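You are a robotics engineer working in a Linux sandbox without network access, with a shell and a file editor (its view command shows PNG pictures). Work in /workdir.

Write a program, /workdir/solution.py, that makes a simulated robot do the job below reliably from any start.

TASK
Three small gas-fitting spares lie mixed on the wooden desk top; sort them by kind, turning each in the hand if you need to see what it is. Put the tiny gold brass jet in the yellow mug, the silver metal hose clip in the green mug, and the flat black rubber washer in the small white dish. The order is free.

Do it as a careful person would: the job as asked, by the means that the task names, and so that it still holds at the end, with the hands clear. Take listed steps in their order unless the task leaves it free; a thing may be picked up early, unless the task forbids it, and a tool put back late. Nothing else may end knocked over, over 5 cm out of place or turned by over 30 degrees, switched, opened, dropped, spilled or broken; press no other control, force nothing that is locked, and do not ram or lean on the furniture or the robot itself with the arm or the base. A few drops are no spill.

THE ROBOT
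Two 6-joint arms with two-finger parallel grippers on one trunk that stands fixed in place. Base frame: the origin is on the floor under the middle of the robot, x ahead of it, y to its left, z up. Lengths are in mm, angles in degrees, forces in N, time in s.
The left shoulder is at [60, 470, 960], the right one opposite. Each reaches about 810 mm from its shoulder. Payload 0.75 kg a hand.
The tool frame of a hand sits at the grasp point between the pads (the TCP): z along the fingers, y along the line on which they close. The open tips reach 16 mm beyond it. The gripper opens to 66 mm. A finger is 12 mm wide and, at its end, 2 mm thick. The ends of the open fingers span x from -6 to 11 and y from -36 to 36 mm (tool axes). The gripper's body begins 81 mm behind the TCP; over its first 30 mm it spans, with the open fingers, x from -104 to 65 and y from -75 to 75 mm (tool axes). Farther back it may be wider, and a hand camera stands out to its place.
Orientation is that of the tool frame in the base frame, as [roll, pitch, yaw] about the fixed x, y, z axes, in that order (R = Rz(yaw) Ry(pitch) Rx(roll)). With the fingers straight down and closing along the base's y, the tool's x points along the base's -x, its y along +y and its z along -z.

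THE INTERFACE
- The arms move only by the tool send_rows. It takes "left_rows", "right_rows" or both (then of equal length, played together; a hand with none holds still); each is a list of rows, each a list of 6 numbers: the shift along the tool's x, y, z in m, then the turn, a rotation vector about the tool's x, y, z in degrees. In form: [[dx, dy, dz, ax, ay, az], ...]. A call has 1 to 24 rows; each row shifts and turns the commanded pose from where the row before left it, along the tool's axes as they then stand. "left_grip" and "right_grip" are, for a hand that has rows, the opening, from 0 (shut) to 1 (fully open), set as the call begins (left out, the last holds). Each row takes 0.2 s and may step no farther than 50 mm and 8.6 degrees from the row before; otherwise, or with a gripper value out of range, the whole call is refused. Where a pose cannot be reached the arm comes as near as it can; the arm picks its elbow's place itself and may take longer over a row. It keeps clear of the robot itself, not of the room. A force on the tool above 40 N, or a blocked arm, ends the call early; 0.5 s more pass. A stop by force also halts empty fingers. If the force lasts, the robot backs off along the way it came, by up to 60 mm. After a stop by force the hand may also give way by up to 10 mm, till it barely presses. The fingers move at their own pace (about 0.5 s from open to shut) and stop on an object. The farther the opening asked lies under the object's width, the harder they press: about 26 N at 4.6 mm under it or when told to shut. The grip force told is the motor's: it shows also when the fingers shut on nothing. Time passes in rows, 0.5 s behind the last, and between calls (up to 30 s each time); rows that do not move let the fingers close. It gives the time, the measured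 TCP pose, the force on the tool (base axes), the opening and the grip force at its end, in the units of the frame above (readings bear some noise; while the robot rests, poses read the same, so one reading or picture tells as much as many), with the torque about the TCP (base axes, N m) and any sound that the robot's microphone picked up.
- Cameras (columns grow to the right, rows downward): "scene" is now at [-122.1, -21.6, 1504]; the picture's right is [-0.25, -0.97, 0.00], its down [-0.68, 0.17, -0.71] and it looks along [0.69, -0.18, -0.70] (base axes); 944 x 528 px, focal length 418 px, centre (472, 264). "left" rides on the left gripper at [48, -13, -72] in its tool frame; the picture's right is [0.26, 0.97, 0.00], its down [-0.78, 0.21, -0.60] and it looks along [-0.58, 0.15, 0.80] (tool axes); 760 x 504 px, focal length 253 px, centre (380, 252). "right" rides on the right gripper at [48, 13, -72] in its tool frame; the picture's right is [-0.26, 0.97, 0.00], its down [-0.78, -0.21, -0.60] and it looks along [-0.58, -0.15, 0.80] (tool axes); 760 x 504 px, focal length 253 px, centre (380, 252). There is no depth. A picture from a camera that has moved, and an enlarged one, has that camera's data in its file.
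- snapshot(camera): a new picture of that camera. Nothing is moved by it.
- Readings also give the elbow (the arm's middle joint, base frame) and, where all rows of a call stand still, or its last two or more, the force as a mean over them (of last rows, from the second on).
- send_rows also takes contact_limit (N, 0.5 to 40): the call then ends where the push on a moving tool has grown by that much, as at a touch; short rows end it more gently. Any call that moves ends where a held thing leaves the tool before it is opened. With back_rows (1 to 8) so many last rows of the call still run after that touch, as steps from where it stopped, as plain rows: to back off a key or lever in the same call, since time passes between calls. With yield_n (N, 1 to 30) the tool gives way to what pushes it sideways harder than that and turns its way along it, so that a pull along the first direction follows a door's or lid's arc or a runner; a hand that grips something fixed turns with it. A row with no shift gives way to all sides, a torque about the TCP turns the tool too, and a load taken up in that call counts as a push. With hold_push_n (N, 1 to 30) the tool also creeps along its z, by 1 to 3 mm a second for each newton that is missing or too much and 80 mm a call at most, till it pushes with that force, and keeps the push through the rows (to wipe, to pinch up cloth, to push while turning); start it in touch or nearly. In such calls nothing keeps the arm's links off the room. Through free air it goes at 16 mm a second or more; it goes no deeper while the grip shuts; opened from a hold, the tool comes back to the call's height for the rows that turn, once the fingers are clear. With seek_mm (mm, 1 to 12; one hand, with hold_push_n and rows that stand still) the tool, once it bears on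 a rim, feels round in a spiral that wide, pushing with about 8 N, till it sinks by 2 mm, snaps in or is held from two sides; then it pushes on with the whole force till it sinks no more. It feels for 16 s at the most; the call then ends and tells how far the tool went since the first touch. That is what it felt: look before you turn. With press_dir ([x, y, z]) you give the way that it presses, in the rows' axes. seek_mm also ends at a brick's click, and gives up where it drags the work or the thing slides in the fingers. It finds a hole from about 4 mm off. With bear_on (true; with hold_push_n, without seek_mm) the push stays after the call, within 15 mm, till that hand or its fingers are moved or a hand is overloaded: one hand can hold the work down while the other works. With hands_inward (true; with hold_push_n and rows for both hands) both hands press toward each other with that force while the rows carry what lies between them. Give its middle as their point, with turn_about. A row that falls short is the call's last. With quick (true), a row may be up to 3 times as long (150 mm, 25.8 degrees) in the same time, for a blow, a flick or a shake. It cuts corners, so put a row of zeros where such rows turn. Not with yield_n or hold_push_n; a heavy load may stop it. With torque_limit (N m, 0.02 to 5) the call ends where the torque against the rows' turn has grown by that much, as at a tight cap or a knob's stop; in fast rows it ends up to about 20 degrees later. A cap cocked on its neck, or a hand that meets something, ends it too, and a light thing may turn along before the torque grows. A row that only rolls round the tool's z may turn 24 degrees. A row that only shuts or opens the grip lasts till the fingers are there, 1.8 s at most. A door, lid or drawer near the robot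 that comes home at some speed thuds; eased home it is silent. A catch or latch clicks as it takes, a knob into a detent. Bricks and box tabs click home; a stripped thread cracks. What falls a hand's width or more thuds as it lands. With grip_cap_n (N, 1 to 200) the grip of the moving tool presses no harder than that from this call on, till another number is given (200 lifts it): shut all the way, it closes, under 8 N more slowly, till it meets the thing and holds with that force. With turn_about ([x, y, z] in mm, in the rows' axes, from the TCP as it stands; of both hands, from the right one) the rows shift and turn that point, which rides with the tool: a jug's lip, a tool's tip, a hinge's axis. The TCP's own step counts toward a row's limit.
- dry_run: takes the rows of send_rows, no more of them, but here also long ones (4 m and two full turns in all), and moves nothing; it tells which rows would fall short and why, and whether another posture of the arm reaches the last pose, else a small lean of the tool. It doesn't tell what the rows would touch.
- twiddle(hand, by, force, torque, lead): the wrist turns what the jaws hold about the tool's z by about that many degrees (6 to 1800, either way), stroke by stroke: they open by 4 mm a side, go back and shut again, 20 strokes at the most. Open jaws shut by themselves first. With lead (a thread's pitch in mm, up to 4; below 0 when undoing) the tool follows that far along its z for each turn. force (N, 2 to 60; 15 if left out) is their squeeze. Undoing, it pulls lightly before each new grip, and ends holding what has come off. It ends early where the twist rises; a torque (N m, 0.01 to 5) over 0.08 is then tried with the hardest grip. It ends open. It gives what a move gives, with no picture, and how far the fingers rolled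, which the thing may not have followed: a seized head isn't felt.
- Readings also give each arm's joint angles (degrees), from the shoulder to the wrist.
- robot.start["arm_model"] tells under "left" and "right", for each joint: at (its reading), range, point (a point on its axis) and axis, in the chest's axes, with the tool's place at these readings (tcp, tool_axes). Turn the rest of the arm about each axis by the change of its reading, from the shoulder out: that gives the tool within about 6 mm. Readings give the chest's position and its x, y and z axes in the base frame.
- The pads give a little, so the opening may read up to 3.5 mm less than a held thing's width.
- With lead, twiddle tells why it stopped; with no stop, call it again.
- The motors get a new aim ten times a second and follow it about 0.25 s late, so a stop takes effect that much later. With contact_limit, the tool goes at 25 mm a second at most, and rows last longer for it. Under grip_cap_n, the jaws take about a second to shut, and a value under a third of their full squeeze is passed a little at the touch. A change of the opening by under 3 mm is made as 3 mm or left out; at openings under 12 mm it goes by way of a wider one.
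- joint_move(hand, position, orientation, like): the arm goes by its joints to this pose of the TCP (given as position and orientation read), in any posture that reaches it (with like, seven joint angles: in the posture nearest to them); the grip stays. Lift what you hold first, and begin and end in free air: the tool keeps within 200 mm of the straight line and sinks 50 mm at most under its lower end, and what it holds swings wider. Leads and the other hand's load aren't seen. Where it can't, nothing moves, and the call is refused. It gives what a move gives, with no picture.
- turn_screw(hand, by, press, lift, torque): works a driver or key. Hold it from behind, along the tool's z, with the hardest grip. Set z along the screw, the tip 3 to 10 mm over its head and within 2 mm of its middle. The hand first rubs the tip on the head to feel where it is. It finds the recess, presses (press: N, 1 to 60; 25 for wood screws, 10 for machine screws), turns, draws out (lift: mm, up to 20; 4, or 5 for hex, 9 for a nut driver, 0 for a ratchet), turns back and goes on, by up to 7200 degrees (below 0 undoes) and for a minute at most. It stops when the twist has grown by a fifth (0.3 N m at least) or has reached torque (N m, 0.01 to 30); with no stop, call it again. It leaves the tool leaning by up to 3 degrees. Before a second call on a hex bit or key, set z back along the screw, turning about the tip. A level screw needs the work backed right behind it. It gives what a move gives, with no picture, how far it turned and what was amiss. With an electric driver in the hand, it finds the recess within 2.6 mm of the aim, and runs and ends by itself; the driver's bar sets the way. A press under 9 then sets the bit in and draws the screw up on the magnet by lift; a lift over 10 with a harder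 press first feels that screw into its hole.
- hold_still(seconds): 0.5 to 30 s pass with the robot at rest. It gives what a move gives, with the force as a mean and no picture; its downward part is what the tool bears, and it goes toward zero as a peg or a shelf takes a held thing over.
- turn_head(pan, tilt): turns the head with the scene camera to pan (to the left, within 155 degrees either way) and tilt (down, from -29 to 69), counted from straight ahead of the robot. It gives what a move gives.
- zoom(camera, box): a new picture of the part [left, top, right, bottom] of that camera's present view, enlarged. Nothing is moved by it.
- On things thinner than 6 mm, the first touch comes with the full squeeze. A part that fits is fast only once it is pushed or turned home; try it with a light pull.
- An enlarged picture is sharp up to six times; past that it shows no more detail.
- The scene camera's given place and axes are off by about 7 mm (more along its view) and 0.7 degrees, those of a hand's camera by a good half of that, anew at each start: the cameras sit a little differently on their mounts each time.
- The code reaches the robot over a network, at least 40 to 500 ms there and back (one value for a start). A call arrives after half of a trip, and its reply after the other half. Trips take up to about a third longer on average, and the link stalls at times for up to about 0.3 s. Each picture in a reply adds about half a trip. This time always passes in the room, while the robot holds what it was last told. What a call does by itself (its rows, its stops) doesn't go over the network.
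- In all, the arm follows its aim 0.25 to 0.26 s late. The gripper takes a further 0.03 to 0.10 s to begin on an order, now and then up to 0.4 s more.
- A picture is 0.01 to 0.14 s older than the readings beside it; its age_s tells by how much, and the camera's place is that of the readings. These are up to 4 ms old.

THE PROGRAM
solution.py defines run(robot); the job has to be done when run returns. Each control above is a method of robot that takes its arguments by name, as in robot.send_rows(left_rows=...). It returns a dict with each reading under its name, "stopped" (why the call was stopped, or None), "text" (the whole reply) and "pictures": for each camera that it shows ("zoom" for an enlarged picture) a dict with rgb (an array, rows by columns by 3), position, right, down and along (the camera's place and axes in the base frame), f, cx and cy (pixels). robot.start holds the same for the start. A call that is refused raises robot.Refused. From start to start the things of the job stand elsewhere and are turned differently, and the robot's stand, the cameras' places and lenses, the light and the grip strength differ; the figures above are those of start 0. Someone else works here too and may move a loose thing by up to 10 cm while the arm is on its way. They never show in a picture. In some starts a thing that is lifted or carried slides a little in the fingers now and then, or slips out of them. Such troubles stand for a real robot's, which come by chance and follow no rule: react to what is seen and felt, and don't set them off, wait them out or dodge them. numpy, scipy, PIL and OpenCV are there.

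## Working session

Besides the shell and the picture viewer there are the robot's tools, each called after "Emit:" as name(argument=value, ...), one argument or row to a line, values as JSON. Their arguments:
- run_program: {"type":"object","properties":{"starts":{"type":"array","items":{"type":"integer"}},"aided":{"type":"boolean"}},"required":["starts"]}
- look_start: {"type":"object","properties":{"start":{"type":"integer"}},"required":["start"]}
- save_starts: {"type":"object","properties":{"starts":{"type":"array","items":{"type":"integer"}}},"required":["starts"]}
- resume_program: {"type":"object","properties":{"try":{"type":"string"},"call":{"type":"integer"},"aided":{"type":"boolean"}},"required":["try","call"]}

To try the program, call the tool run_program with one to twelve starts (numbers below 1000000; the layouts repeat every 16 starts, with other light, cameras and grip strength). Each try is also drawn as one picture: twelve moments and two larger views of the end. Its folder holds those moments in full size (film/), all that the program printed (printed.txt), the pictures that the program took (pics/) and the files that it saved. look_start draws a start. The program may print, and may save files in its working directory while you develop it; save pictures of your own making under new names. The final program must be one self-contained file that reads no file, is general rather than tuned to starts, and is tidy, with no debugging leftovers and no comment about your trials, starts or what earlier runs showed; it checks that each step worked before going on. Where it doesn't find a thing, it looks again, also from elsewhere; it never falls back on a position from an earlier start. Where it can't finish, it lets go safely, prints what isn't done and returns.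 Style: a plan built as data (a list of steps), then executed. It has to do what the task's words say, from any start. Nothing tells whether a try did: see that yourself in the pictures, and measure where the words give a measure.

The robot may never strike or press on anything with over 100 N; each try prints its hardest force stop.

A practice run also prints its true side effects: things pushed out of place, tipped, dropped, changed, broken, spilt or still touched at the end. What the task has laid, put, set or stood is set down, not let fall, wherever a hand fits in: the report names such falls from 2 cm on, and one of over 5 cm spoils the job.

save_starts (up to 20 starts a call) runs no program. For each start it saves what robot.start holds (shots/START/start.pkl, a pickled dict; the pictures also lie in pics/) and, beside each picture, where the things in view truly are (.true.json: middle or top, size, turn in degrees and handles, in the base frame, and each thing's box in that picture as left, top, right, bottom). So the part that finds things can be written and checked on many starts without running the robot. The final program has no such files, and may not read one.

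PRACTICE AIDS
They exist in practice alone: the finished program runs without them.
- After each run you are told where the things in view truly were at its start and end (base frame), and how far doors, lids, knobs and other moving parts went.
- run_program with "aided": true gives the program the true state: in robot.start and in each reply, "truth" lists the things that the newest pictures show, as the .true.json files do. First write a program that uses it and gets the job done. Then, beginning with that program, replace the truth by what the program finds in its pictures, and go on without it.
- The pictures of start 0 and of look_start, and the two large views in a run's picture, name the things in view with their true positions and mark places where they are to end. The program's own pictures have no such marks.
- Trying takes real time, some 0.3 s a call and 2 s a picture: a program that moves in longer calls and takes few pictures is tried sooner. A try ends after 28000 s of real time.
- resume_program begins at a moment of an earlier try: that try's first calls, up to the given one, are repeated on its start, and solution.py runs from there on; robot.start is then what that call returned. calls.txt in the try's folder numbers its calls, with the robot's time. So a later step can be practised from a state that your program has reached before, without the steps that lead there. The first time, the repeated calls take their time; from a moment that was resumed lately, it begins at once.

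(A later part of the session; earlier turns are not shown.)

```bash
cd /workdir; cat src/c_hand.py src/d_arm.py
```

```text
# ---------------------------------------------------------------- the hand's shape (tool frame)

TIP = np.array([7.0, 0.0, 16.0])    # between the fingers' lower corners; the hand is steered by this point
WRIST = np.array([0.0, 0.0, -200.0])
EMPTY_GAP = 0.6
FULL_SQUEEZE = 200.0
FINGER = np.array([[0.0, 20.0, 45.0, 70.0],         # distance from the end
                   [7.0, 11.7, 18.5, 31.0],         # x on the camera's side
                   [-2.6, -9.2, -22.0, -36.0],      # x on the other side
                   [0.0, 1.6, 3.0, 3.0],            # y of the inner face, beyond half the gap
                   [1.9, 9.2, 19.5, 30.0]])         # y of the outer face


def finger(gap, sign, lengths):
    """Corners of a finger's cross-sections at these distances from its end: inner pair first, then outer."""
    front, back, inner, outer = (np.interp(lengths, FINGER[0], line) for line in FINGER[1:])
    x = np.stack([front, back, front, back], -1)
    y = gap / 2 + np.stack([inner, inner, outer, outer], -1)
    return np.stack([x, sign * y, TIP[2] - np.asarray(lengths)[:, None] + 0 * x], -1)


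def block(xs, ys, zs):
    return np.stack(np.meshgrid(xs, ys, zs), -1).reshape(-1, 3).astype(float)


def hand_points(gap):
    """Points on the fingers, their rail, the camera and the mount behind."""
    fingers = [finger(gap, sign, np.arange(0, 86, 6)).reshape(-1, 3) for sign in (-1, 1)]
    return np.vstack(fingers + [block([-33, 0, 30], np.linspace(-75, 75, 11), [-74, -104]),
                                block([39, 67], [-27, 0, 27], [-64, -92]),
                                block([-125, -92, -60], [-25, 0, 25], [-99, -144])])


def camera_error(view, tcp, turn, gap):
    """How far the hand camera sits from where it is said to, by the outline of the dark fingertips."""
    red = view.colours(0.15 * view.scale(tcp))[0][..., 0].copy()
    share = np.linspace(0.1, 0.9, 8)[:, None]
    lines = []
    for sign in (-1, 1):
        sections = finger(gap, sign, np.linspace(0, 16, 8))
        end = sections[0, 0] + share * (sections[0, 1] - sections[0, 0])
        lines += [(tcp + line @ turn.T)[::sign] for line in (sections[::-1, 2], end, sections[:, 1])]
    ray = unit(tcp - view.place)
    error, match = np.zeros(3), 0.0
    for edge, spread in ((3.0, 3.0), (1.2, 1.2), (0.4, 0.5)):
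        def shifts(trials):
            return error + trials[:, :3] + trials[:, 3:] * ray

        def score(trials):
            pairs = [view.across(red, line - shifts(trials)[:, None], (-edge, edge)) for line in lines]
            return seen_mean(np.hstack([np.tanh((outer - inner) / 0.6) for inner, outer in pairs]), 1.0)

        best, match = maximise(score, np.zeros(4), [spread] * 4, rounds=8)
        error = shifts(best[None])[0]
    return turn.T @ error, match


# ---------------------------------------------------------------- moving

Pose = namedtuple('Pose', 'tip turn')


def posture(azimuth, lean):
    """Fingers down, leaning out toward the azimuth, closing along a level line; the camera is on the near side."""
    return rotation([0, 0, azimuth]) @ rotation([0, -lean, 0]) @ np.diag([-1.0, 1.0, -1.0])


def lean_of(pose):
    return float(np.degrees(np.arccos(min(1.0, -pose.turn[2, 2]))))


def azimuth_of(pose):
    return float(np.degrees(np.arctan2(-pose.turn[0, 1], pose.turn[1, 1])))


def eased(path, pace):
    """Poses along a path, one for each row, easing in and out; pace is the greatest step."""
    tips, turns = np.array([pose.tip for pose in path]), Rotation.from_matrix([pose.turn for pose in path])
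    angles = np.degrees((turns[1:] * turns[:-1].inv()).magnitude())
    marks = np.r_[0, np.cumsum(np.maximum(np.linalg.norm(np.diff(tips, axis=0), axis=1), 5 * angles) + 1e-3)]
    ways = marks[-1] * np.sin(np.linspace(0, np.pi / 2, int(1.5 * marks[-1] / pace) + 3)[1:]) ** 2
    points = np.stack([np.interp(ways, marks, line) for line in tips.T], -1)
    return [Pose(*pose) for pose in zip(points, Slerp(marks, turns)(ways).as_matrix())]


def placed(points, pose):
    """Tool-frame points in the base frame."""
    return pose.tip + (points - TIP) @ pose.turn.T


def zoom_on(robot, camera, pixels, size):
    """The most enlarged picture that holds these pixels."""
    size = np.array(size, float)
    low, high = np.clip(pixels.min(0), 0, size), np.clip(pixels.max(0), 0, size)
    half = size / 2 * np.clip(((high - low) / size).max(), 1 / 6, 1)
    middle = np.clip((low + high) / 2, half, size - half)
    box = [int(round(value)) for value in np.r_[middle - half, middle + half]]
    return View(robot.zoom(camera=camera, box=box)['pictures']['zoom'])


class Arm:
    """Drives one arm joint by joint, so that each joint's friction can be allowed for."""

    JOINTS = [0, 1, 3, 4, 5, 6]
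    # How far each joint's command leads it while it turns down (first row) or up; refined with every move.
    LEAD = np.array([[-0.15, -2.5, -0.8, -0.2, -0.5, -0.2], [0.15, -0.2, 0.3, 0.2, 0.3, 0.2]])
    REACH = 574.0    # of the wrist; farther out, the joints' friction reads as a large force
    STRAIGHTEST_ELBOW = 20.0
    OPENING = 66.0

    def __init__(self, robot, side):
        self.robot, self.side = robot, side
        model, chest = robot.start['arm_model'][side], np.array(robot.start['chest position'])
        self.axes, self.zero, self.range = (np.array(model[key])[self.JOINTS] for key in ('axis', 'at', 'range'))
        self.range[2, 0] = self.STRAIGHTEST_ELBOW
        self.pivots = np.array(model['point'])[self.JOINTS] + chest
        self.shoulder = self.pivots[1]
        turn = np.array(model['tool_axes']).T
        self.home = Pose(model['tcp'] + chest + turn @ TIP, Rotation.from_matrix(turn).as_matrix())
        self.lead = self.LEAD.copy()
        self.load = None
        self.twist, self.sightlines = np.eye(3), []    # the twist turns the hand as it is read into the true one
        self.read(robot.start)
        self.command, self.in_step = self.joints, False
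        self.lens = View(robot.start['pictures'][side])
        self.lens.place = TIP + (self.lens.place - self.pose.tip) @ self.pose.turn
        self.lens.axes = self.lens.axes @ self.pose.turn
        self.lens_error, self.lens_match = np.zeros(3), 0.0

    def forward(self, joints):
        """The hand's pose at these joint angles, and how it changes with each of them."""
        turn, shift, axes, pivots = np.eye(3), np.zeros(3), [], []
        for axis, pivot, angle in zip(self.axes, self.pivots, joints - self.zero):
            axes.append(turn @ axis)
            pivots.append(turn @ pivot + shift)
            swing = rotation(axes[-1] * angle)
            turn, shift = swing @ turn, swing @ (shift - pivots[-1]) + pivots[-1]
        tip = turn @ self.home.tip + shift
        slopes = np.hstack([np.radians(np.cross(axes, tip - pivots)), axes]).T
        return Pose(tip, turn @ self.home.turn), slopes

    def solve(self, pose, joints):
        pose = self.untwisted(pose)
        for _ in range(20):
            reached, slopes = self.forward(joints)
            error = np.r_[pose.tip - reached.tip, rotation_vector(pose.turn @ reached.turn.T)]
            if np.abs(error).max() < 0.01:
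                break
            step = np.linalg.solve(slopes.T @ slopes + 1e-4 * np.eye(6), slopes.T @ error)
            joints = np.clip(joints + step / max(1, np.abs(step).max() / 15), *self.range.T)
        return joints

    def read(self, reply):
        turn = Rotation.from_euler('xyz', reply[self.side + '_orientation'], degrees=True).as_matrix()
        self.pose = Pose(reply[self.side + '_position'] + turn @ TIP, self.twist @ turn)
        self.gap = reply[self.side + '_finger_gap']
        self.joints = self.solve(self.pose, np.array(reply[self.side + '_joint angles'])[self.JOINTS])

    def untwisted(self, pose):
        return Pose(pose.tip, self.twist.T @ pose.turn)

    def set_twist(self, twist):
        self.pose, self.twist = Pose(self.pose.tip, twist @ self.untwisted(self.pose).turn), twist

    def triangulate(self, point, level):
        """Add a sighting of a fixed point. The hand's true turn is the one at which all sightlines meet."""
        eye = self.lens.place + self.lens_error - TIP
        ray = unit((point - self.pose.tip) @ self.pose.turn - eye)
        self.sightlines.append((*self.untwisted(self.pose), ray))

        def misses(guess):
            sights = [(guess[3:] - tip) @ rotation(guess[:3]) @ turn - eye for tip, turn, _ in self.sightlines]
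            angles = np.cross(unit(np.array(sights)), [line[2] for line in self.sightlines])
            return np.r_[angles.ravel() / 0.004, guess[:3] / 3, (guess[5] - level) / 4]

        best = least_squares(misses, np.r_[0, 0, 0, point]).x
        self.set_twist(rotation(best[:3]))
        return best[3:]

    def azimuth(self, place):
        return float(np.degrees(np.arctan2(place[1] - self.shoulder[1], place[0] - self.shoulder[0])))

    def reaches(self, pose):
        return np.linalg.norm(placed(WRIST, self.untwisted(pose)) - self.shoulder) < self.REACH

    def least_lean(self, tip, azimuth=None, lean=0.0):
        """The hand has to lean outward to get to far places."""
        azimuth = self.azimuth(tip) if azimuth is None else azimuth
        while lean < 65 and not self.reaches(Pose(tip, posture(azimuth, lean))):
            lean += 1
        return lean

    def pose_at(self, tip, lean, azimuth=None):
        azimuth = self.azimuth(tip) if azimuth is None else azimuth
        return Pose(tip, posture(azimuth, self.least_lean(tip, azimuth, lean)))

    def rows_to(self, command):
        old, new = self.forward(self.command)[0], self.forward(command)[0]
        shift, turn = (placed(0, new) - placed(0, old)) @ old.turn, rotation_vector(old.turn.T @ new.turn)
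        if np.linalg.norm(shift) > 45 or np.linalg.norm(turn) > 8:
            return self.rows_to((self.command + command) / 2) + self.rows_to(command)
        self.command = command
        return [np.r_[shift / 1000, turn].tolist()]

    def send(self, rows, opening=None, squeeze=FULL_SQUEEZE):
        grip = {} if opening is None else {self.side + '_grip': float(np.clip(opening / self.OPENING, 0, 1)),
                                           'grip_cap_n': squeeze}
        for first in range(0, len(rows), 24):
            reply = self.robot.send_rows(**{self.side + '_rows': rows[first:first + 24]}, **grip)
            self.read(reply)
            if reply['stopped']:
                self.command, self.in_step = self.joints, False
            if self.load is not None and self.gap < EMPTY_GAP:
                self.load = None
                raise Setback('it slipped out of the fingers')
            if reply['stopped']:
                raise Stop('the arm was stopped')

    def follow(self, path, pace, opening=None):
        """Move through free air. A stop there comes from the joints' friction, which a slower try lessens."""
        for pace in (pace, pace / 2, pace / 4):
            try:
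                return self.glide(path, pace, opening, learn=True)
            except Stop:
                path = path[int(np.argmin([np.linalg.norm(pose.tip - self.pose.tip) for pose in path])):]
        raise Setback('the arm was stopped')

    def move(self, pose, pace=35.0, opening=None):
        self.follow([pose], pace, opening)

    def glide(self, path, pace, opening=None, learn=False):
        start = self.joints
        goal, aim, way, lead, rows = start, start, np.zeros(6), self.command - start, []
        for pose in eased([self.pose] + path, pace):
            goal = self.solve(pose, goal)
            turning = (np.abs(goal - aim) > 0.05) | (way * (goal - aim) > 0)
            way, aim = np.where(turning, np.sign(goal - aim), way), np.where(turning, goal, aim)
            lead = np.select([way < 0, way > 0], self.lead, lead)
            rows += self.rows_to(aim + lead)
        self.send(rows + [[0.0] * 6], opening)
        if learn and self.in_step and pace <= 30 and len(path) == 1:
            self.learn(way, self.joints - start)

    def learn(self, way, moved):
        lead = self.command - self.joints
        for row, sign in enumerate((-1, 1)):
            shown = (way == sign) & ((np.abs(moved) > 0.1) | (sign * (lead - self.lead[row]) > 0))
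            self.lead[row] += 0.8 * shown * (lead - self.lead[row])
        leeway = 0.8 + 0.4 * (self.LEAD[1] - self.LEAD[0])
        self.lead = np.clip(self.lead, self.LEAD - leeway, self.LEAD + leeway)

    def settle(self, pose, within, pace=12.0):
        for _ in range(4):
            self.move(pose, pace)
            if np.linalg.norm(self.pose.tip - pose.tip) < within:
                return

    def lifted(self, pose, height):
        return self.pose_at(np.r_[pose.tip[:2], height], lean_of(pose), azimuth_of(pose))

    def rise_to(self, height, pace=25.0):
        if self.pose.tip[2] < height:
            self.move(self.lifted(self.pose, height), pace)

    def touch_down(self, pose, surface, press=0.0):
        """Sink from a pose in short steps until the hand stays behind; then aim only press under the surface."""
        tip = pose.tip
        while tip[2] > surface - 25:
            before, tip = self.pose.tip[2], tip - 3.5 * UP
            self.glide([Pose(tip, pose.turn)], 4.0)
            if self.pose.tip[2] - tip[2] > 5.5 and before - self.pose.tip[2] < 1.2:
                if self.pose.tip[2] > surface + 14:
                    raise Setback('something is in the way')
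                self.glide([Pose(np.r_[tip[:2], self.pose.tip[2] - press], pose.turn)], 4.0)
                return self.pose.tip[2]
        raise Setback('no surface was felt')

    def open_to(self, opening, squeeze=FULL_SQUEEZE):
        self.load = None
        self.send([[0.0] * 6] * 2, opening, squeeze)

    def park(self):
        """Out of the head camera's view and clear of the other arm."""
        self.set_twist(np.eye(3))
        self.sightlines = []
        pose = self.pose_at(self.shoulder + [200, -0.28 * self.shoulder[1], 115], 0)
        if np.linalg.norm(self.pose.tip - pose.tip) > 40:
            self.move(pose, 36.0)
        if not self.in_step:
            joints = self.solve(pose, self.joints)
            angles = Rotation.from_matrix(pose.turn).as_euler('xyz', degrees=True)
            self.read(self.robot.joint_move(hand=self.side, position=placed(0, pose).tolist(),
                                            orientation=angles.tolist(), like=np.insert(joints, 2, 0).tolist()))
            self.command, self.in_step = joints, True

    def look(self, points=None):
        """A picture from the hand with the fingers masked: wide, or enlarged to hold these points and the tips."""
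        fingers = [finger(self.gap, sign, [0, 18, 45]) for sign in (-1, 1)]
        if points is None:
            view = View(self.robot.snapshot(camera=self.side)['pictures'][self.side])
        else:
            ends = np.vstack([part[:2].reshape(-1, 3) for part in fingers])
            local = np.vstack([TIP + (points - self.pose.tip) @ self.pose.turn, ends]) - self.lens_error
            view = zoom_on(self.robot, self.side, self.lens.pixels(local), self.lens.hidden.shape[::-1])
        view.place, view.axes = placed(self.lens.place, self.pose), self.lens.axes @ self.pose.turn.T
        if points is not None and self.load is None:
            error, match = camera_error(view, placed(0, self.pose), self.pose.turn, self.gap)
            if match > max(self.lens_match, 0.4):
                self.lens_error, self.lens_match = error, match
        view.place = view.place + self.pose.turn @ self.lens_error
        for part, sign in zip(fingers, (-1, 1)):
            view.hide(placed(part.reshape(-1, 3), self.pose), 0.4)
            view.hide(placed(block([-25, 23], sign * (self.gap / 2 + np.array([4, 27])), [-29, -54]), self.pose), 0.4)
        if self.load is not None:
            view.hide(placed(self.load, self.pose), 1.0)
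        return view
```

```bash
cd /workdir; cat src/e_desk.py
```

```text
# ---------------------------------------------------------------- the desk as the head camera shows it

def find(view, thing, low, high, level, allowed=None, caution=0.0):
    """The thing's place on the desk between two corners, or None. Caution asks for a better match."""
    step = 5.0 if thing in VESSELS else thing.edge
    places = grid(low, high, step, level).reshape(-1, 3)
    sighting = search(view, thing, places[allowed(places)] if allowed else places, step)
    if sighting.match < thing.sure + caution:
        return None
    lookalike = find_near(view, WASHER, sighting.place, 9) if thing == CLIP else None
    if lookalike is not None:
        view.hide(cylinder(lookalike, WASHER.radius, WASHER.height), 1.5)
        return find(view, thing, low, high, level, allowed, caution)
    return sighting.place


def find_near(view, thing, place, span):
    return find(view, thing, place - span, place + span, place[2])


def outside(sideways, above):
    """Distance from an upright body, given the distances from its side and its top."""
    return np.hypot(np.maximum(sideways, 0), np.maximum(above, 0)) + np.minimum(np.maximum(sideways, above), 0)


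class Desk:
    """Where the things stand and where the wood is bare."""

    CELL = 3.0

    def __init__(self, view, level):
        self.level, self.places, self.handles, self.offset = level, {}, {}, np.zeros(3)
        self.cells = grid(*WORK_AREA, self.CELL, level)
        self.bare, self.painted, self.light = self.surface(view)
        self.behind = np.zeros_like(self.bare)
        self.add(view, VESSELS)
        self.mask(view, 1.5)
        behind = view.sample(view.hidden.astype(np.float32), view.pixels(self.cells)) > 0
        self.behind = cv2.dilate(behind.astype(np.uint8), np.ones((3, 3), np.uint8)) > 0

    def shift(self, error):
        """Move the whole map, so that it agrees with what the arm at work has found."""
        self.cells, self.level, self.offset = self.cells + error, self.level + error[2], self.offset + error
        self.places = {thing: place + error for thing, place in self.places.items()}

    def update(self, view):
        """Take over the places of vessels that a new head picture shows elsewhere."""
        view.place = view.place + self.offset
        now = Desk(view, self.level)
        for vessel, place in now.places.items():
            if vessel not in self.places or apart(place, self.places[vessel]) > 8:
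                self.add_place(vessel, place, now.handles.get(vessel))

    def surface(self, view):
        light, warm, gold = view.colours(1.5)
        maps = (woodiness(warm, gold), sum(mug_colour(mug, warm, gold) for mug in MUGS), light[..., 0].copy())
        wood, paint, red = (view.sample(image, view.pixels(self.cells)) for image in maps)
        return wood > 0.5, paint > 0.9, red

    def mask(self, view, margin):
        """Hide the vessels and their handles."""
        for vessel in set(VESSELS) & set(self.places):
            rings = [cylinder(self.places[vessel] + UP * height, radius, 0) for height, radius in PROFILES[vessel]]
            view.hide(np.vstack(rings), margin)
        for mug, way in self.handles.items():
            view.hide(self.places[mug] + np.vstack([way * HANDLE[:, 1:] + UP * HANDLE[:, :1], UP * 50]), margin + 7)

    def add(self, view, things, doubts=(), caution=0.0, margin=1.5):
        """Look in a picture for those of these things whose place is not yet known."""
        for thing in [thing for thing in MATCHERS if thing in things and thing not in self.places]:
            if thing in HOMES:
                self.mask(view, margin)
            place = find(view, thing, *WORK_AREA, self.level, partial(self.possible, thing, doubts), caution)
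            if place is not None:
                self.add_place(thing, place, handle_direction(view, thing, place) if thing in MUGS else None)

    def possible(self, thing, doubts, places):
        """Where might the thing be? A spare has wood round it, and is not where it was thrice sought in vain."""
        failed = np.reshape([place for spare, place in doubts if spare == thing], (-1, 3))
        taken = [place for place in failed if (apart(failed, place) < 10).sum() > 2] + list(self.places.values())
        wood = self.value_at(cv2.blur(np.float32(self.bare | self.behind), (15, 15)), places)
        return np.all([(wood > 0.3) | (thing in VESSELS)] + [apart(places, place) > 12 for place in taken], 0)

    def value_at(self, chart, points):
        index = np.clip(np.rint((points - self.cells[0, 0])[..., :2] / self.CELL), 0, np.array(chart.shape) - 1)
        return chart[index[..., 0].astype(int), index[..., 1].astype(int)]

    def add_place(self, thing, place, handle):
        self.places[thing] = place
        if handle is not None:
            self.handles[thing] = handle

    def has_changed(self, view, spare):
        """Has the spare or a vessel been moved? What the arm covers in the picture tells nothing."""
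        bare, painted, light = self.surface(view)
        kernel = np.ones((5, 5), np.uint8)
        was_bare, was_covered = (cv2.erode(mask.astype(np.uint8), kernel) > 0 for mask in (self.bare, ~self.bare))
        lit = light > np.median(self.light[self.bare]) - 0.6
        if ((was_covered & bare & lit) | (was_bare & painted)).sum() * self.CELL ** 2 > 500:
            return True
        self.mask(view, 1.5)
        place = find_near(view, spare, self.places[spare], 50)
        return place is not None and apart(place, self.places[spare]) > 8

    def room(self, spare, for_hand=False):
        """Gives, for any points, how far bare wood extends round them once this spare is taken away.

        For the hand, the desk's edge is no limit, and the vessels are left to clearance, which knows their shape.
        """
        bare = self.bare | (self.behind & for_hand)
        if spare in self.places:
            bare[apart(self.cells, self.places[spare]) < 20] = True
        for thing in set(self.places) - {spare} - set(VESSELS if for_hand else ()):
            bare[apart(self.cells, self.places[thing]) < max(thing.radius, 12)] = False
        bare = cv2.medianBlur(bare.astype(np.uint8), 3)
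        if for_hand:
            bare[np.cumsum(bare, 0) < 3] = 1
        room = cv2.distanceTransform(bare, cv2.DIST_L2, 5) - cv2.distanceTransform(1 - bare, cv2.DIST_L2, 5)
        return partial(self.value_at, room * self.CELL)

    def clearance(self, points, room=None, inside=None):
        """Least distance of these points from the vessels and, with room, from whatever else lies about."""
        height = points[..., 2] - self.level
        gaps = [outside(room(points), height - CLUTTER_HEIGHT)] if room else []
        for vessel in VESSELS:
            if vessel in self.places:
                sideways = apart(points, self.places[vessel]) - vessel.radius
                if vessel == inside:
                    sideways = np.maximum(sideways, -RIM_WIDTH - sideways)
                else:
                    sideways += vessel.radius - np.interp(height, *PROFILES[vessel].T)
                gaps.append(outside(sideways, height - vessel.height))
        for mug, way in self.handles.items():
            gaps += [outside(apart(points, self.places[mug] + way * out) - 9, height - 86) for out in (52, 67)]
        return float(np.min(gaps)) if gaps else np.inf

    def track(self, start, goal, room):
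        """Points of a way with one bend, such that whatever slips on it lands on bare wood."""
        bends = self.cells[::6, ::6].reshape(-1, 3)
        share = np.linspace(0, 1, 13)[1:, None, None]
        tracks = np.vstack([start + share * (bends - start), bends + share * (goal - bends)])
        steps = apart(tracks, np.vstack([0 * tracks[:1] + start, tracks[:-1]]))
        cost = steps * (1 + np.maximum(35 - room(tracks), 0) * (apart(tracks, goal) > 80) / 10)
        return tracks[:, np.argmin(cost.sum(0))]

    def route(self, arm, spare, start, end):
        """Poses between two, each as low as the things in the way allow."""
        hand = np.vstack([hand_points(arm.gap), arm.load])
        points = self.track(start.tip, end.tip, self.room(spare))
        shares = np.cumsum(apart(points, np.vstack([start.tip, points[:-1]])) + 1e-3)
        swivel = (azimuth_of(end) - azimuth_of(start) + 180) % 360 - 180
        margin = np.minimum(18, self.clearance(placed(hand, start)) + 0.2 * shares - 1)
        path = []
        for point, share, least in zip(points, shares / shares[-1], margin):
            lean = lean_of(start) + share * (lean_of(end) - lean_of(start))
            for height in np.arange(CARRY_HEIGHT, SAFE_HEIGHT + 20, 6):
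                pose = arm.pose_at(np.r_[point[:2], self.level + height], lean, azimuth_of(start) + share * swivel)
                if self.clearance(placed(hand, pose) + 8 * UP) > least:
                    break
            path.append(pose)
        path = [start] + path[:-1] + [end]
        heights = [max(pose.tip[2] for pose in path[max(index - 1, 0):index + 2]) for index in range(len(path))]
        return [arm.lifted(pose, height) for pose, height in zip(path, heights)] + [end]

    def free_spot(self, arms, near, room):
        """A roomy place that all these arms reach."""
        spots = self.cells[::3, ::3].reshape(-1, 3)
        stretch = np.max([apart(spots, arm.shoulder) for arm in arms], 0)
        vessels = [place for thing, place in self.places.items() if thing in VESSELS]
        crowding = sum(np.maximum(130 - apart(spots, place), 0) for place in vessels)
        cost = np.maximum(stretch, 600) + 0.15 * apart(spots, near) + 4 * np.maximum(60 - room(spots), 0) + crowding
        return spots[np.argmin(cost)]
```

```bash
cd /workdir; cat src/f_job.py; cat dev/wrap.py
```

```text
# ---------------------------------------------------------------- choosing how to take and to let go

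# The hand comes in along its fingers down to the knee's height, then straight down.
Grasp = namedtuple('Grasp', 'arm azimuth lean knee')
# gaps: the least and the greatest gap between fingers that hold the spare.
Handling = namedtuple('Handling', 'opening gaps squeeze pace')
HANDLING = {WASHER: Handling(37.0, (EMPTY_GAP, 24.0), 8.0, 32.0),
            JET: Handling(30.0, (4.0, 17.0), FULL_SQUEEZE, 24.0),
            CLIP: Handling(39.0, (4.0, 28.0), FULL_SQUEEZE, 24.0)}
# above, depths: of the fingertips from the rim. lean: the least at which the hand camera shows the vessel well.
Release = namedtuple('Release', 'above depths clearance lean')
RELEASES = {DISH: Release(8, DISH.height - DISH_FLOOR - np.arange(0, 13, 3), 1, 10),
            **dict.fromkeys(MUGS, Release(14, np.arange(40, -21, -4), 6, 20))}


def retreat(grasp, height):
    return UP * height - np.tan(np.radians(grasp.lean)) * max(height - grasp.knee, 0) * heading(grasp.azimuth)


def grasp_pose(spare, place, grasp, height):
    """The pose that holds the spare in the middle of the pads' lowest part, or one on the way down to it."""
    short = 5 * max(0.0, 1 - grasp.lean / (40 if spare == WASHER else 65))
    return Pose(place - short * heading(grasp.azimuth) + retreat(grasp, height), posture(grasp.azimuth, grasp.lean))


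def lean_into(arm, vessel, place):
    return arm.least_lean(place + UP * (vessel.height + 10))


def serves(arm, arms, vessel, place):
    """Can this arm get into the vessel, or at least as well as the other one?"""
    return lean_into(arm, vessel, place) <= max(40 if vessel == DISH else 52,
                                                min(lean_into(other, vessel, place) for other in arms))


def choose_grasp(desk, arms, spare, failed):
    """The roomiest easy way to take the spare, with a free view of it and unlike those that have failed."""
    place, vessel, room = desk.places[spare], HOMES[spare], desk.room(spare, for_hand=True)
    hand, options = hand_points(HANDLING[spare].opening), []
    for arm in arms:
        onward = 0.2 * lean_into(arm, vessel, desk.places[vessel])
        if not serves(arm, arms, vessel, desk.places[vessel]):
            onward += 16
        for swivel, lean, knee in product(range(-90, 91, 15), range(0, 44, 3), (60, 10)):
            grasp = Grasp(arm, arm.azimuth(place) + swivel, lean, knee)
            poses = [grasp_pose(spare, place, grasp, height) for height in (0, 18, 38, 62, 90, SAFE_HEIGHT)]
            if all(arm.reaches(pose) for pose in poses):
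                clearance = desk.clearance(np.array([placed(hand, pose) for pose in poses]), room)
                sight = desk.clearance(np.linspace(place, [placed(arm.lens.place, pose) for pose in poses[1:]], 12)[2:])
                repeats = sum(old.arm is arm and abs(old.azimuth - grasp.azimuth) < 10 for old in failed)
                strain = 0.4 * abs(lean - 8) + max(lean - 26, 0) + 0.08 * abs(swivel) + 0.05 * (60 - knee)
                cramp = 2.5 * max(16 - clearance, 0) + 2.5 * max(2 - clearance, 0) + 3 * max(10 - sight, 0)
                if clearance > -GREATEST_NUDGE:
                    options.append((strain + cramp + onward + 10 * repeats, grasp))
    if not options:
        raise Setback('the hand does not get to it')
    return min(options, key=lambda option: option[0])[1]


def choose_release(desk, arm, vessel):
    """Poses over the vessel's mouth and as deep inside it as the opening fingers fit."""
    place, release = desk.places[vessel], RELEASES[vessel]
    hand, options = np.vstack([hand_points(arm.gap + 7), arm.load]), []
    for swivel, more_lean, ahead in product((-20, 0, 20), range(0, 21, 5), range(-21, 16, 3)):
        azimuth = arm.azimuth(place) + swivel
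        lean = arm.least_lean(place + UP * (vessel.height + 10), azimuth, release.lean) + more_lean
        turn, mouth = posture(azimuth, lean), place + UP * vessel.height + ahead * heading(azimuth)
        inward = turn[:, 2] / -turn[2, 2] if vessel in MUGS else -UP
        for depth in release.depths:
            poses = [Pose(mouth + inward * way, turn) for way in np.linspace(min(-release.above, depth), depth, 4)]
            clearance = desk.clearance(np.array([placed(hand, pose) for pose in poses]), inside=vessel)
            if clearance > release.clearance:
                break
        astray = apart(placed(arm.load, poses[-1]).mean(0), place)
        cost = (5 * max(release.clearance + 1 - clearance, 0) - depth + 0.4 * astray + 3 * max(astray - 14, 0)
                + 0.05 * abs(swivel) + 0.1 * lean + 100 * (not all(map(arm.reaches, poses))))
        options.append((cost, poses[0], poses[-1]))
    return min(options, key=lambda option: option[0])[1:]


# ---------------------------------------------------------------- the job

class Sorter:
    def __init__(self, robot):
        self.robot = robot
        self.arms = [Arm(robot, side) for side in ('left', 'right')]
        self.head = self.desk = self.grasp = self.held = self.entry = self.deepest = None
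        self.sorted, self.over_mouth, self.doubts, self.tries = set(), set(), [], []

    def head_view(self, low=WORK_AREA[0], high=WORK_AREA[1], height=70):
        if self.head is None:
            sight = np.r_[WORK_AREA.mean(0), DESK_HEIGHT] - self.robot.start['pictures']['scene']['position']
            self.robot.turn_head(pan=float(np.degrees(np.arctan2(sight[1], sight[0]))),
                                 tilt=float(np.degrees(np.arcsin(-unit(sight)[2]))))
            self.head = View(self.robot.snapshot(camera='scene')['pictures']['scene'])
        corners = block([low[0], high[0]], [low[1], high[1]], [DESK_HEIGHT, DESK_HEIGHT + height])
        return zoom_on(self.robot, 'scene', self.head.pixels(corners), self.head.hidden.shape[::-1])

    def way_up(self):
        """Poses from where the working hand is, back along the way it came down, to just over the dish's height."""
        tip, turn = self.grasp.arm.pose
        height = tip[2] - self.desk.level
        foot = tip - retreat(self.grasp, height)
        return [Pose(foot + retreat(self.grasp, max(stage, height)), turn) for stage in (10, 40)]

    def withdraw(self):
        if self.grasp and self.grasp.arm.pose.tip[2] < self.desk.level + 30:
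            self.grasp.arm.follow(self.way_up(), 12)
        for arm in self.arms:
            arm.rise_to(DESK_HEIGHT + SAFE_HEIGHT + 15)
            arm.park()

    def survey(self, wanted):
        """Map the desk. What is wanted and not seen at once is sought in closer pictures."""
        view = self.head_view()
        self.desk = Desk(view, DESK_HEIGHT)
        self.desk.add(view, HOMES, self.doubts, caution=0.1)
        for low in grid(WORK_AREA[0], WORK_AREA[1] - 100, 210, 0).reshape(-1, 3):
            if any(thing not in self.desk.places for thing in wanted):
                self.desk.add(self.head_view(low - 15, low + 235, 15), wanted, self.doubts)
        self.sorted -= set(self.desk.places)

    def hover(self, spot):
        """Point the nearer hand at this spot from high up, with the other one out of its way."""
        near, far = sorted(self.arms, key=lambda arm: apart(arm.shoulder, spot))
        turns = [posture(near.azimuth(spot), lean) for lean in range(10, 60, 3)]
        poses = [Pose(spot + turn[:, 2] / turn[2, 2] * (SAFE_HEIGHT + 25), turn) for turn in turns]
        far.park()
        near.move(next(filter(near.reaches, poses), poses[-1]), opening=Arm.OPENING)
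        return near

    def sweep(self, wanted):
        """Seek with the hand cameras, which see behind the vessels too."""
        for spot in block([620, 470], [170, 30, -110, -250], [DESK_HEIGHT]):
            if any(thing not in self.desk.places for thing in wanted):
                self.desk.add(self.hover(spot).look(), wanted, self.doubts, caution=0.1, margin=20)

    def fell_home(self, spare):
        """Has a spare that is gone from the desk slipped into its own vessel? Only the dish can be seen into."""
        if HOMES[spare] != DISH or DISH not in self.desk.places:
            return spare in self.over_mouth
        place = self.desk.places[DISH]
        view = self.hover(place).look(cylinder(place, DISH.radius + 30, DISH.height))
        place = find_near(view, DISH, place, 35)
        return place is not None and find_near(view, spare, place + UP * DISH_FLOOR, 24) is not None

    def locate(self, spare):
        wanted = [HOMES[spare], spare]
        self.survey(wanted)
        if spare not in self.desk.places and self.fell_home(spare):
            self.sorted.add(spare)
            return
        self.sweep(wanted)
        self.withdraw()
        for thing in wanted:
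            if thing not in self.desk.places:
                raise Setback(f'the {thing.name} is not to be seen')
        place = self.desk.places[spare]
        self.doubts.append((spare, place))
        failed = [grasp for spot, grasp in self.tries if apart(spot, place) < 8]
        self.grasp = choose_grasp(self.desk, self.arms, spare, failed)
        self.tries.append((place, self.grasp))

    def aim(self, spare, place, height):
        grasp = self.grasp
        while grasp.lean < 46 and not grasp.arm.reaches(grasp_pose(spare, place, grasp, height)):
            grasp = grasp._replace(lean=grasp.lean + 1)
        return grasp_pose(spare, place, grasp, height)

    def sight_spare(self, spare, place, span):
        view = self.grasp.arm.look(cylinder(place, max(span, 10) + 1.5 * spare.radius, spare.height))
        place = find_near(view, spare, place, span)
        if place is None:
            raise Setback('the hand camera does not show it')
        return place

    def approach(self, spare):
        """Come down on the spare by stages, correcting the aim and the hand's slant from a picture at each."""
        arm, surveyed = self.grasp.arm, self.desk.places[spare]
        arm.move(self.aim(spare, surveyed, SAFE_HEIGHT + 5), opening=HANDLING[spare].opening)
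        if self.desk.has_changed(self.head_view(), spare):
            raise Setback('something on the desk was moved')
        place, middle = self.sight_spare(spare, surveyed, 45), UP * spare.height / 2
        for height in (SAFE_HEIGHT - 12, 62, 38, 18):
            arm.settle(self.aim(spare, place, height), 5, 15)
            place = self.sight_spare(spare, place, 7 + 0.12 * height)
            place = arm.triangulate(place + middle, DESK_HEIGHT + middle[2]) - middle
        self.doubts.pop()
        self.desk.shift(place - surveyed)

    def land(self, spare):
        """Stand the fingertips on the desk on either side of the spare."""
        arm, place = self.grasp.arm, self.desk.places[spare].copy()
        slack = 1.8 if spare == WASHER else 2.5
        for height in (10, 5, 5, 5, 5):
            above = self.aim(spare, place, height)
            arm.settle(above, 1.5, 8)
            place[2] = arm.touch_down(above, place[2], press=3)
            if self.desk.clearance(np.linspace(place, placed(arm.lens.place, arm.pose), 12)[2:]) > 8:
                place = self.sight_spare(spare, place, 9)
            error = (self.aim(spare, place, 0).tip - arm.pose.tip) @ rotation([0, 0, self.grasp.azimuth])
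            if abs(error[0]) < slack and abs(error[1]) < 3.5:
                self.desk.shift(place - self.desk.places[spare])
                return
            arm.glide([Pose(arm.pose.tip + 6 * UP, above.turn)], 5)
        raise Setback('the fingers could not be set round it')

    def grip(self, spare):
        arm = self.grasp.arm
        middle = (self.desk.places[spare] - arm.pose.tip) @ arm.pose.turn * [1, 0, 1]
        arm.open_to(0)
        least, most = HANDLING[spare].gaps
        if not least < arm.gap < most:
            arm.open_to(HANDLING[spare].opening)
            raise Setback('the fingers did not close on it')
        if HANDLING[spare].squeeze < FULL_SQUEEZE:
            arm.open_to(0, HANDLING[spare].squeeze)
        self.held = spare
        self.over_mouth.discard(spare)
        arm.load = TIP + middle + cylinder(np.zeros(3), spare.radius + 1, spare.height) @ arm.pose.turn

    def travel(self, spare, end):
        arm, path = self.grasp.arm, self.way_up()
        try:
            arm.follow(path + self.desk.route(arm, spare, path[-1], end), HANDLING[spare].pace)
        finally:
            self.over_mouth.discard(spare)
            if apart(arm.pose.tip, self.desk.places[HOMES[spare]]) < HOMES[spare].radius + 10:
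                self.over_mouth.add(spare)

    def set_aside(self, spare, arms):
        """Hold the spare over a free spot that these arms reach."""
        arm = self.grasp.arm
        spot = self.desk.free_spot(arms, arm.pose.tip, self.desk.room(spare))
        self.travel(spare, arm.pose_at(spot + 14 * UP, self.grasp.lean))

    def set_down(self, spare, arms):
        arm = self.grasp.arm
        self.set_aside(spare, arms)
        arm.touch_down(arm.pose, self.desk.level)
        arm.open_to(HANDLING[spare].opening)

    def sight_vessel(self, vessel):
        """Measure the vessel from the hand; gives how far its rim lies from where it was thought to, or None."""
        expected, view = self.desk.places[vessel], self.grasp.arm.look()
        place = find(view, vessel, expected - 115, expected + 115, expected[2], caution=-0.25)
        fit = None if place is None else measure(view, vessel, place)
        if fit is None or fit.match < vessel.sure:
            return None
        return fit.place + (fit.axis - UP) * vessel.height - expected

    def carry(self, spare):
        """Bring the spare over its vessel, or to the other arm if only that one reaches the vessel."""
        arm, vessel, desk = self.grasp.arm, HOMES[spare], self.desk
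        for _ in range(4):
            desk.update(self.head_view())
            if not serves(arm, self.arms, vessel, desk.places[vessel]):
                self.set_down(spare, self.arms)
                raise Setback('it was put down for the other hand')
            self.entry, self.deepest = choose_release(desk, arm, vessel)
            self.travel(spare, Pose(self.entry.tip + 6 * UP, self.entry.turn))
            error = self.sight_vessel(vessel)
            if error is None:
                self.set_aside(spare, [arm])
            elif np.linalg.norm(error) > 25:
                desk.add_place(vessel, desk.places[vessel] + error * [1, 1, 0], desk.handles.get(vessel))
            else:
                desk.shift(error)
                self.entry, self.deepest = (Pose(pose.tip + error, pose.turn) for pose in (self.entry, self.deepest))
                return
        raise Setback(f'the {vessel.name} is not where it was')

    def put(self, _):
        """Lower the spare into its vessel and let go."""
        arm = self.grasp.arm
        arm.settle(self.entry, 3)
        arm.move(Pose(self.deepest.tip + 7 * unit(self.entry.tip - self.deepest.tip), self.deepest.turn), 8)
        arm.glide([self.deepest], 4)
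        arm.open_to(arm.gap + 9)
        arm.move(self.entry, 10)

    def confirm(self, spare):
        """The washer has to show in the dish; what went into a mug has to be gone from the fingers."""
        arm, vessel = self.grasp.arm, HOMES[spare]
        if vessel == DISH:
            self.sight_spare(spare, self.desk.places[vessel] + UP * DISH_FLOOR, 30)
        else:
            arm.open_to(0)
            if arm.gap > 1.5:
                arm.open_to(HANDLING[spare].opening)
                raise Setback('it stuck to the fingers')
        self.sorted.add(spare)

    def free_hands(self, _):
        """Put down whatever is still held after a setback."""
        for arm in self.arms:
            if arm.load is not None:
                self.set_down(self.held, [arm])
        self.withdraw()

    def inspect(self, _):
        """With the hands clear, no spare that counts as sorted may show on the desk."""
        self.free_hands(None)
        self.survey([])


Step = namedtuple('Step', 'action spare')
ACTIONS = (Sorter.free_hands, Sorter.locate, Sorter.approach, Sorter.land, Sorter.grip,
           Sorter.carry, Sorter.put, Sorter.confirm)
PLAN = [Step(action, spare) for spare in HOMES for action in ACTIONS] + [Step(Sorter.inspect, None)]


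def execute(sorter, plan):
    """One pass through the plan; tells whether all went well. A setback puts off the rest of that spare's steps."""
    waiting = set()
    for action, spare in plan:
        if spare in sorter.sorted or spare in waiting:
            continue
        try:
            action(sorter, spare)
        except (Setback, sorter.robot.Refused) as trouble:
            print(f'{spare.name if spare else "last look"}: {trouble}')
            waiting.add(spare)
    return not waiting and len(sorter.sorted) == len(HOMES)


def run(robot):
    sorter = Sorter(robot)
    for _ in range(ATTEMPTS):
        if execute(sorter, PLAN):
            break
    for spare, vessel in HOMES.items():
        print(f'{"Done" if spare in sorter.sorted else "NOT DONE"}: {spare.name} into the {vessel.name}')


# ================= DEV INSTRUMENTATION =================
import pickle as _pk, time as _tm, traceback as _tb
np.set_printoptions(precision=1, suppress=True, linewidth=170)
_LOG, _NOTES, _CASES = [], [], []
def _note(*a): _NOTES.append(' '.join(str(x) for x in a))
class _Rec:
    def __init__(s, robot): s._r = robot; s.start = robot.start; s.Refused = robot.Refused; s.n = 0; s.t = 0; _LOG.append(('start', {}, s._pack(robot.start)))
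    def _pack(s, r):
        r = dict(r); r['pictures'] = {k: dict(c, rgb=cv2.imencode('.png', c['rgb'])[1]) for k, c in (r.get('pictures') or {}).items()}
        return r
    def __getattr__(s, name):
        f = getattr(s._r, name)
        def call(**k):
            r = f(**k); s.n += 1; s.t = r.get('time_s', s.t); _LOG.append((name, k, s._pack(r)))
            if r.get('stopped'): _note('  STOPPED', r['stopped'][:70])
            if 'heard' in r['text']: _note('  ', r['text'][r['text'].index('heard'):][:40].replace('\n', ' '))
            if r.get('pictures'): _note('  [pic call %d %s]' % (len(_LOG) - 1, name))
            return r
        return call
_glide = Arm.glide
def _m(s, path, pace, opening=None, learn=False):
    p0 = s.pose.tip; pose = path[-1]
    if len(path) > 1: _note('  PATH', ' '.join('%d,%d,%d' % tuple(p.tip - 800 * UP) for p in path[::2]))
    _glide(s, path, pace, opening, learn)
    _note('  move#%d' % (len(_LOG) - 1), s.side[0], 'to', pose.tip, 'd', pose.tip - p0, 'off', s.pose.tip - pose.tip, 'rot', rotation_vector(s.pose.turn @ pose.turn.T), 'gap', s.gap, 'F', np.array(_LOG[-1][2][s.side + '_ft_force']), 'lag', np.array2string(s.command - s.joints, precision=2))
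Arm.glide = _m
_search = search
def search(view, thing, places, step):
    r = _search(view, thing, places, step)
    _CASES.append(dict(call=max([i for i, l in enumerate(_LOG) if l[2]['pictures']] + [0]), thing=thing.name, place=view.place, axes=view.axes, hidden=cv2.imencode('.png', view.hidden)[1], low=places.min(0), high=places.max(0), step=step, found=r.place, match=r.match))
    _note('  search', thing.name, r.place, '%.2f' % r.match); return r
_measure = measure
def measure(view, thing, place, tilt=4.0):
    r = _measure(view, thing, place, tilt); _note('  measure', thing.name, r.place, np.degrees(r.axis[:2]), '%.2f' % r.match); return r
_tri = Arm.triangulate
def _t(s, point, level):
    r = _tri(s, point, level); _note('  twist', rotation_vector(s.twist), 'point', r); return r
Arm.triangulate = _t
_td = Arm.touch_down
def _t2(s, pose, lowest, press=0.0):
    r = _td(s, pose, lowest, press); _note('  TOUCH %.1f' % r); return r
Arm.touch_down = _t2
_ce = camera_error
def camera_error(*a):
    r = _ce(*a); _note('  lens', r[0], '%.2f' % r[1]); return r
_cg = choose_grasp
def choose_grasp(desk, arms, spare, failed):
    g = _cg(desk, arms, spare, failed); P = np.array([placed(hand_points(HANDLING[spare].opening), grasp_pose(spare, desk.places[spare], g, h)) for h in (0, 18, 38, 62, 90)])
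    _note('  GRASP', g.arm.side, 'swivel %.0f lean %.0f knee %d clear %.1f' % (g.azimuth - g.arm.azimuth(desk.places[spare]), g.lean, g.knee, desk.clearance(P, desk.room(spare, True))), 'handles', [int(np.degrees(np.arctan2(h[1], h[0]))) for h in desk.handles.values()]); return g
_cr = choose_release
def choose_release(desk, arm, vessel):
    e, d = _cr(desk, arm, vessel); _note('  RELEASE lean %.0f' % np.degrees(np.arccos(-d.turn[2, 2])), 'entry', e.tip - desk.places[vessel], 'deep', d.tip - desk.places[vessel]); return e, d
def _traced(f):
    def g(sorter, spare):
        _note('==', f.__name__, spare.name if spare else '- -', 'call', len(_LOG) - 1, 't', sorter.robot.t)
        try: return f(sorter, spare)
        except Setback as e: _note('!! SETBACK', e); raise
    return g
PLAN = [Step(_traced(a), s) for a, s in PLAN]
_run = run
def run(robot):
    rec = _Rec(robot); t = _tm.process_time()
    try: _run(rec)
    except Exception: print(_tb.format_exc()[-900:])
    print('calls', rec.n, 'pics', sum(bool(l[2]['pictures']) for l in _LOG), 'cpu %.0f' % (_tm.process_time() - t))
    _pk.dump(dict(log=_LOG, cases=_CASES), open('log.pkl', 'wb')); open('notes.txt', 'w').write('\n'.join(_NOTES) + '\n')
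```

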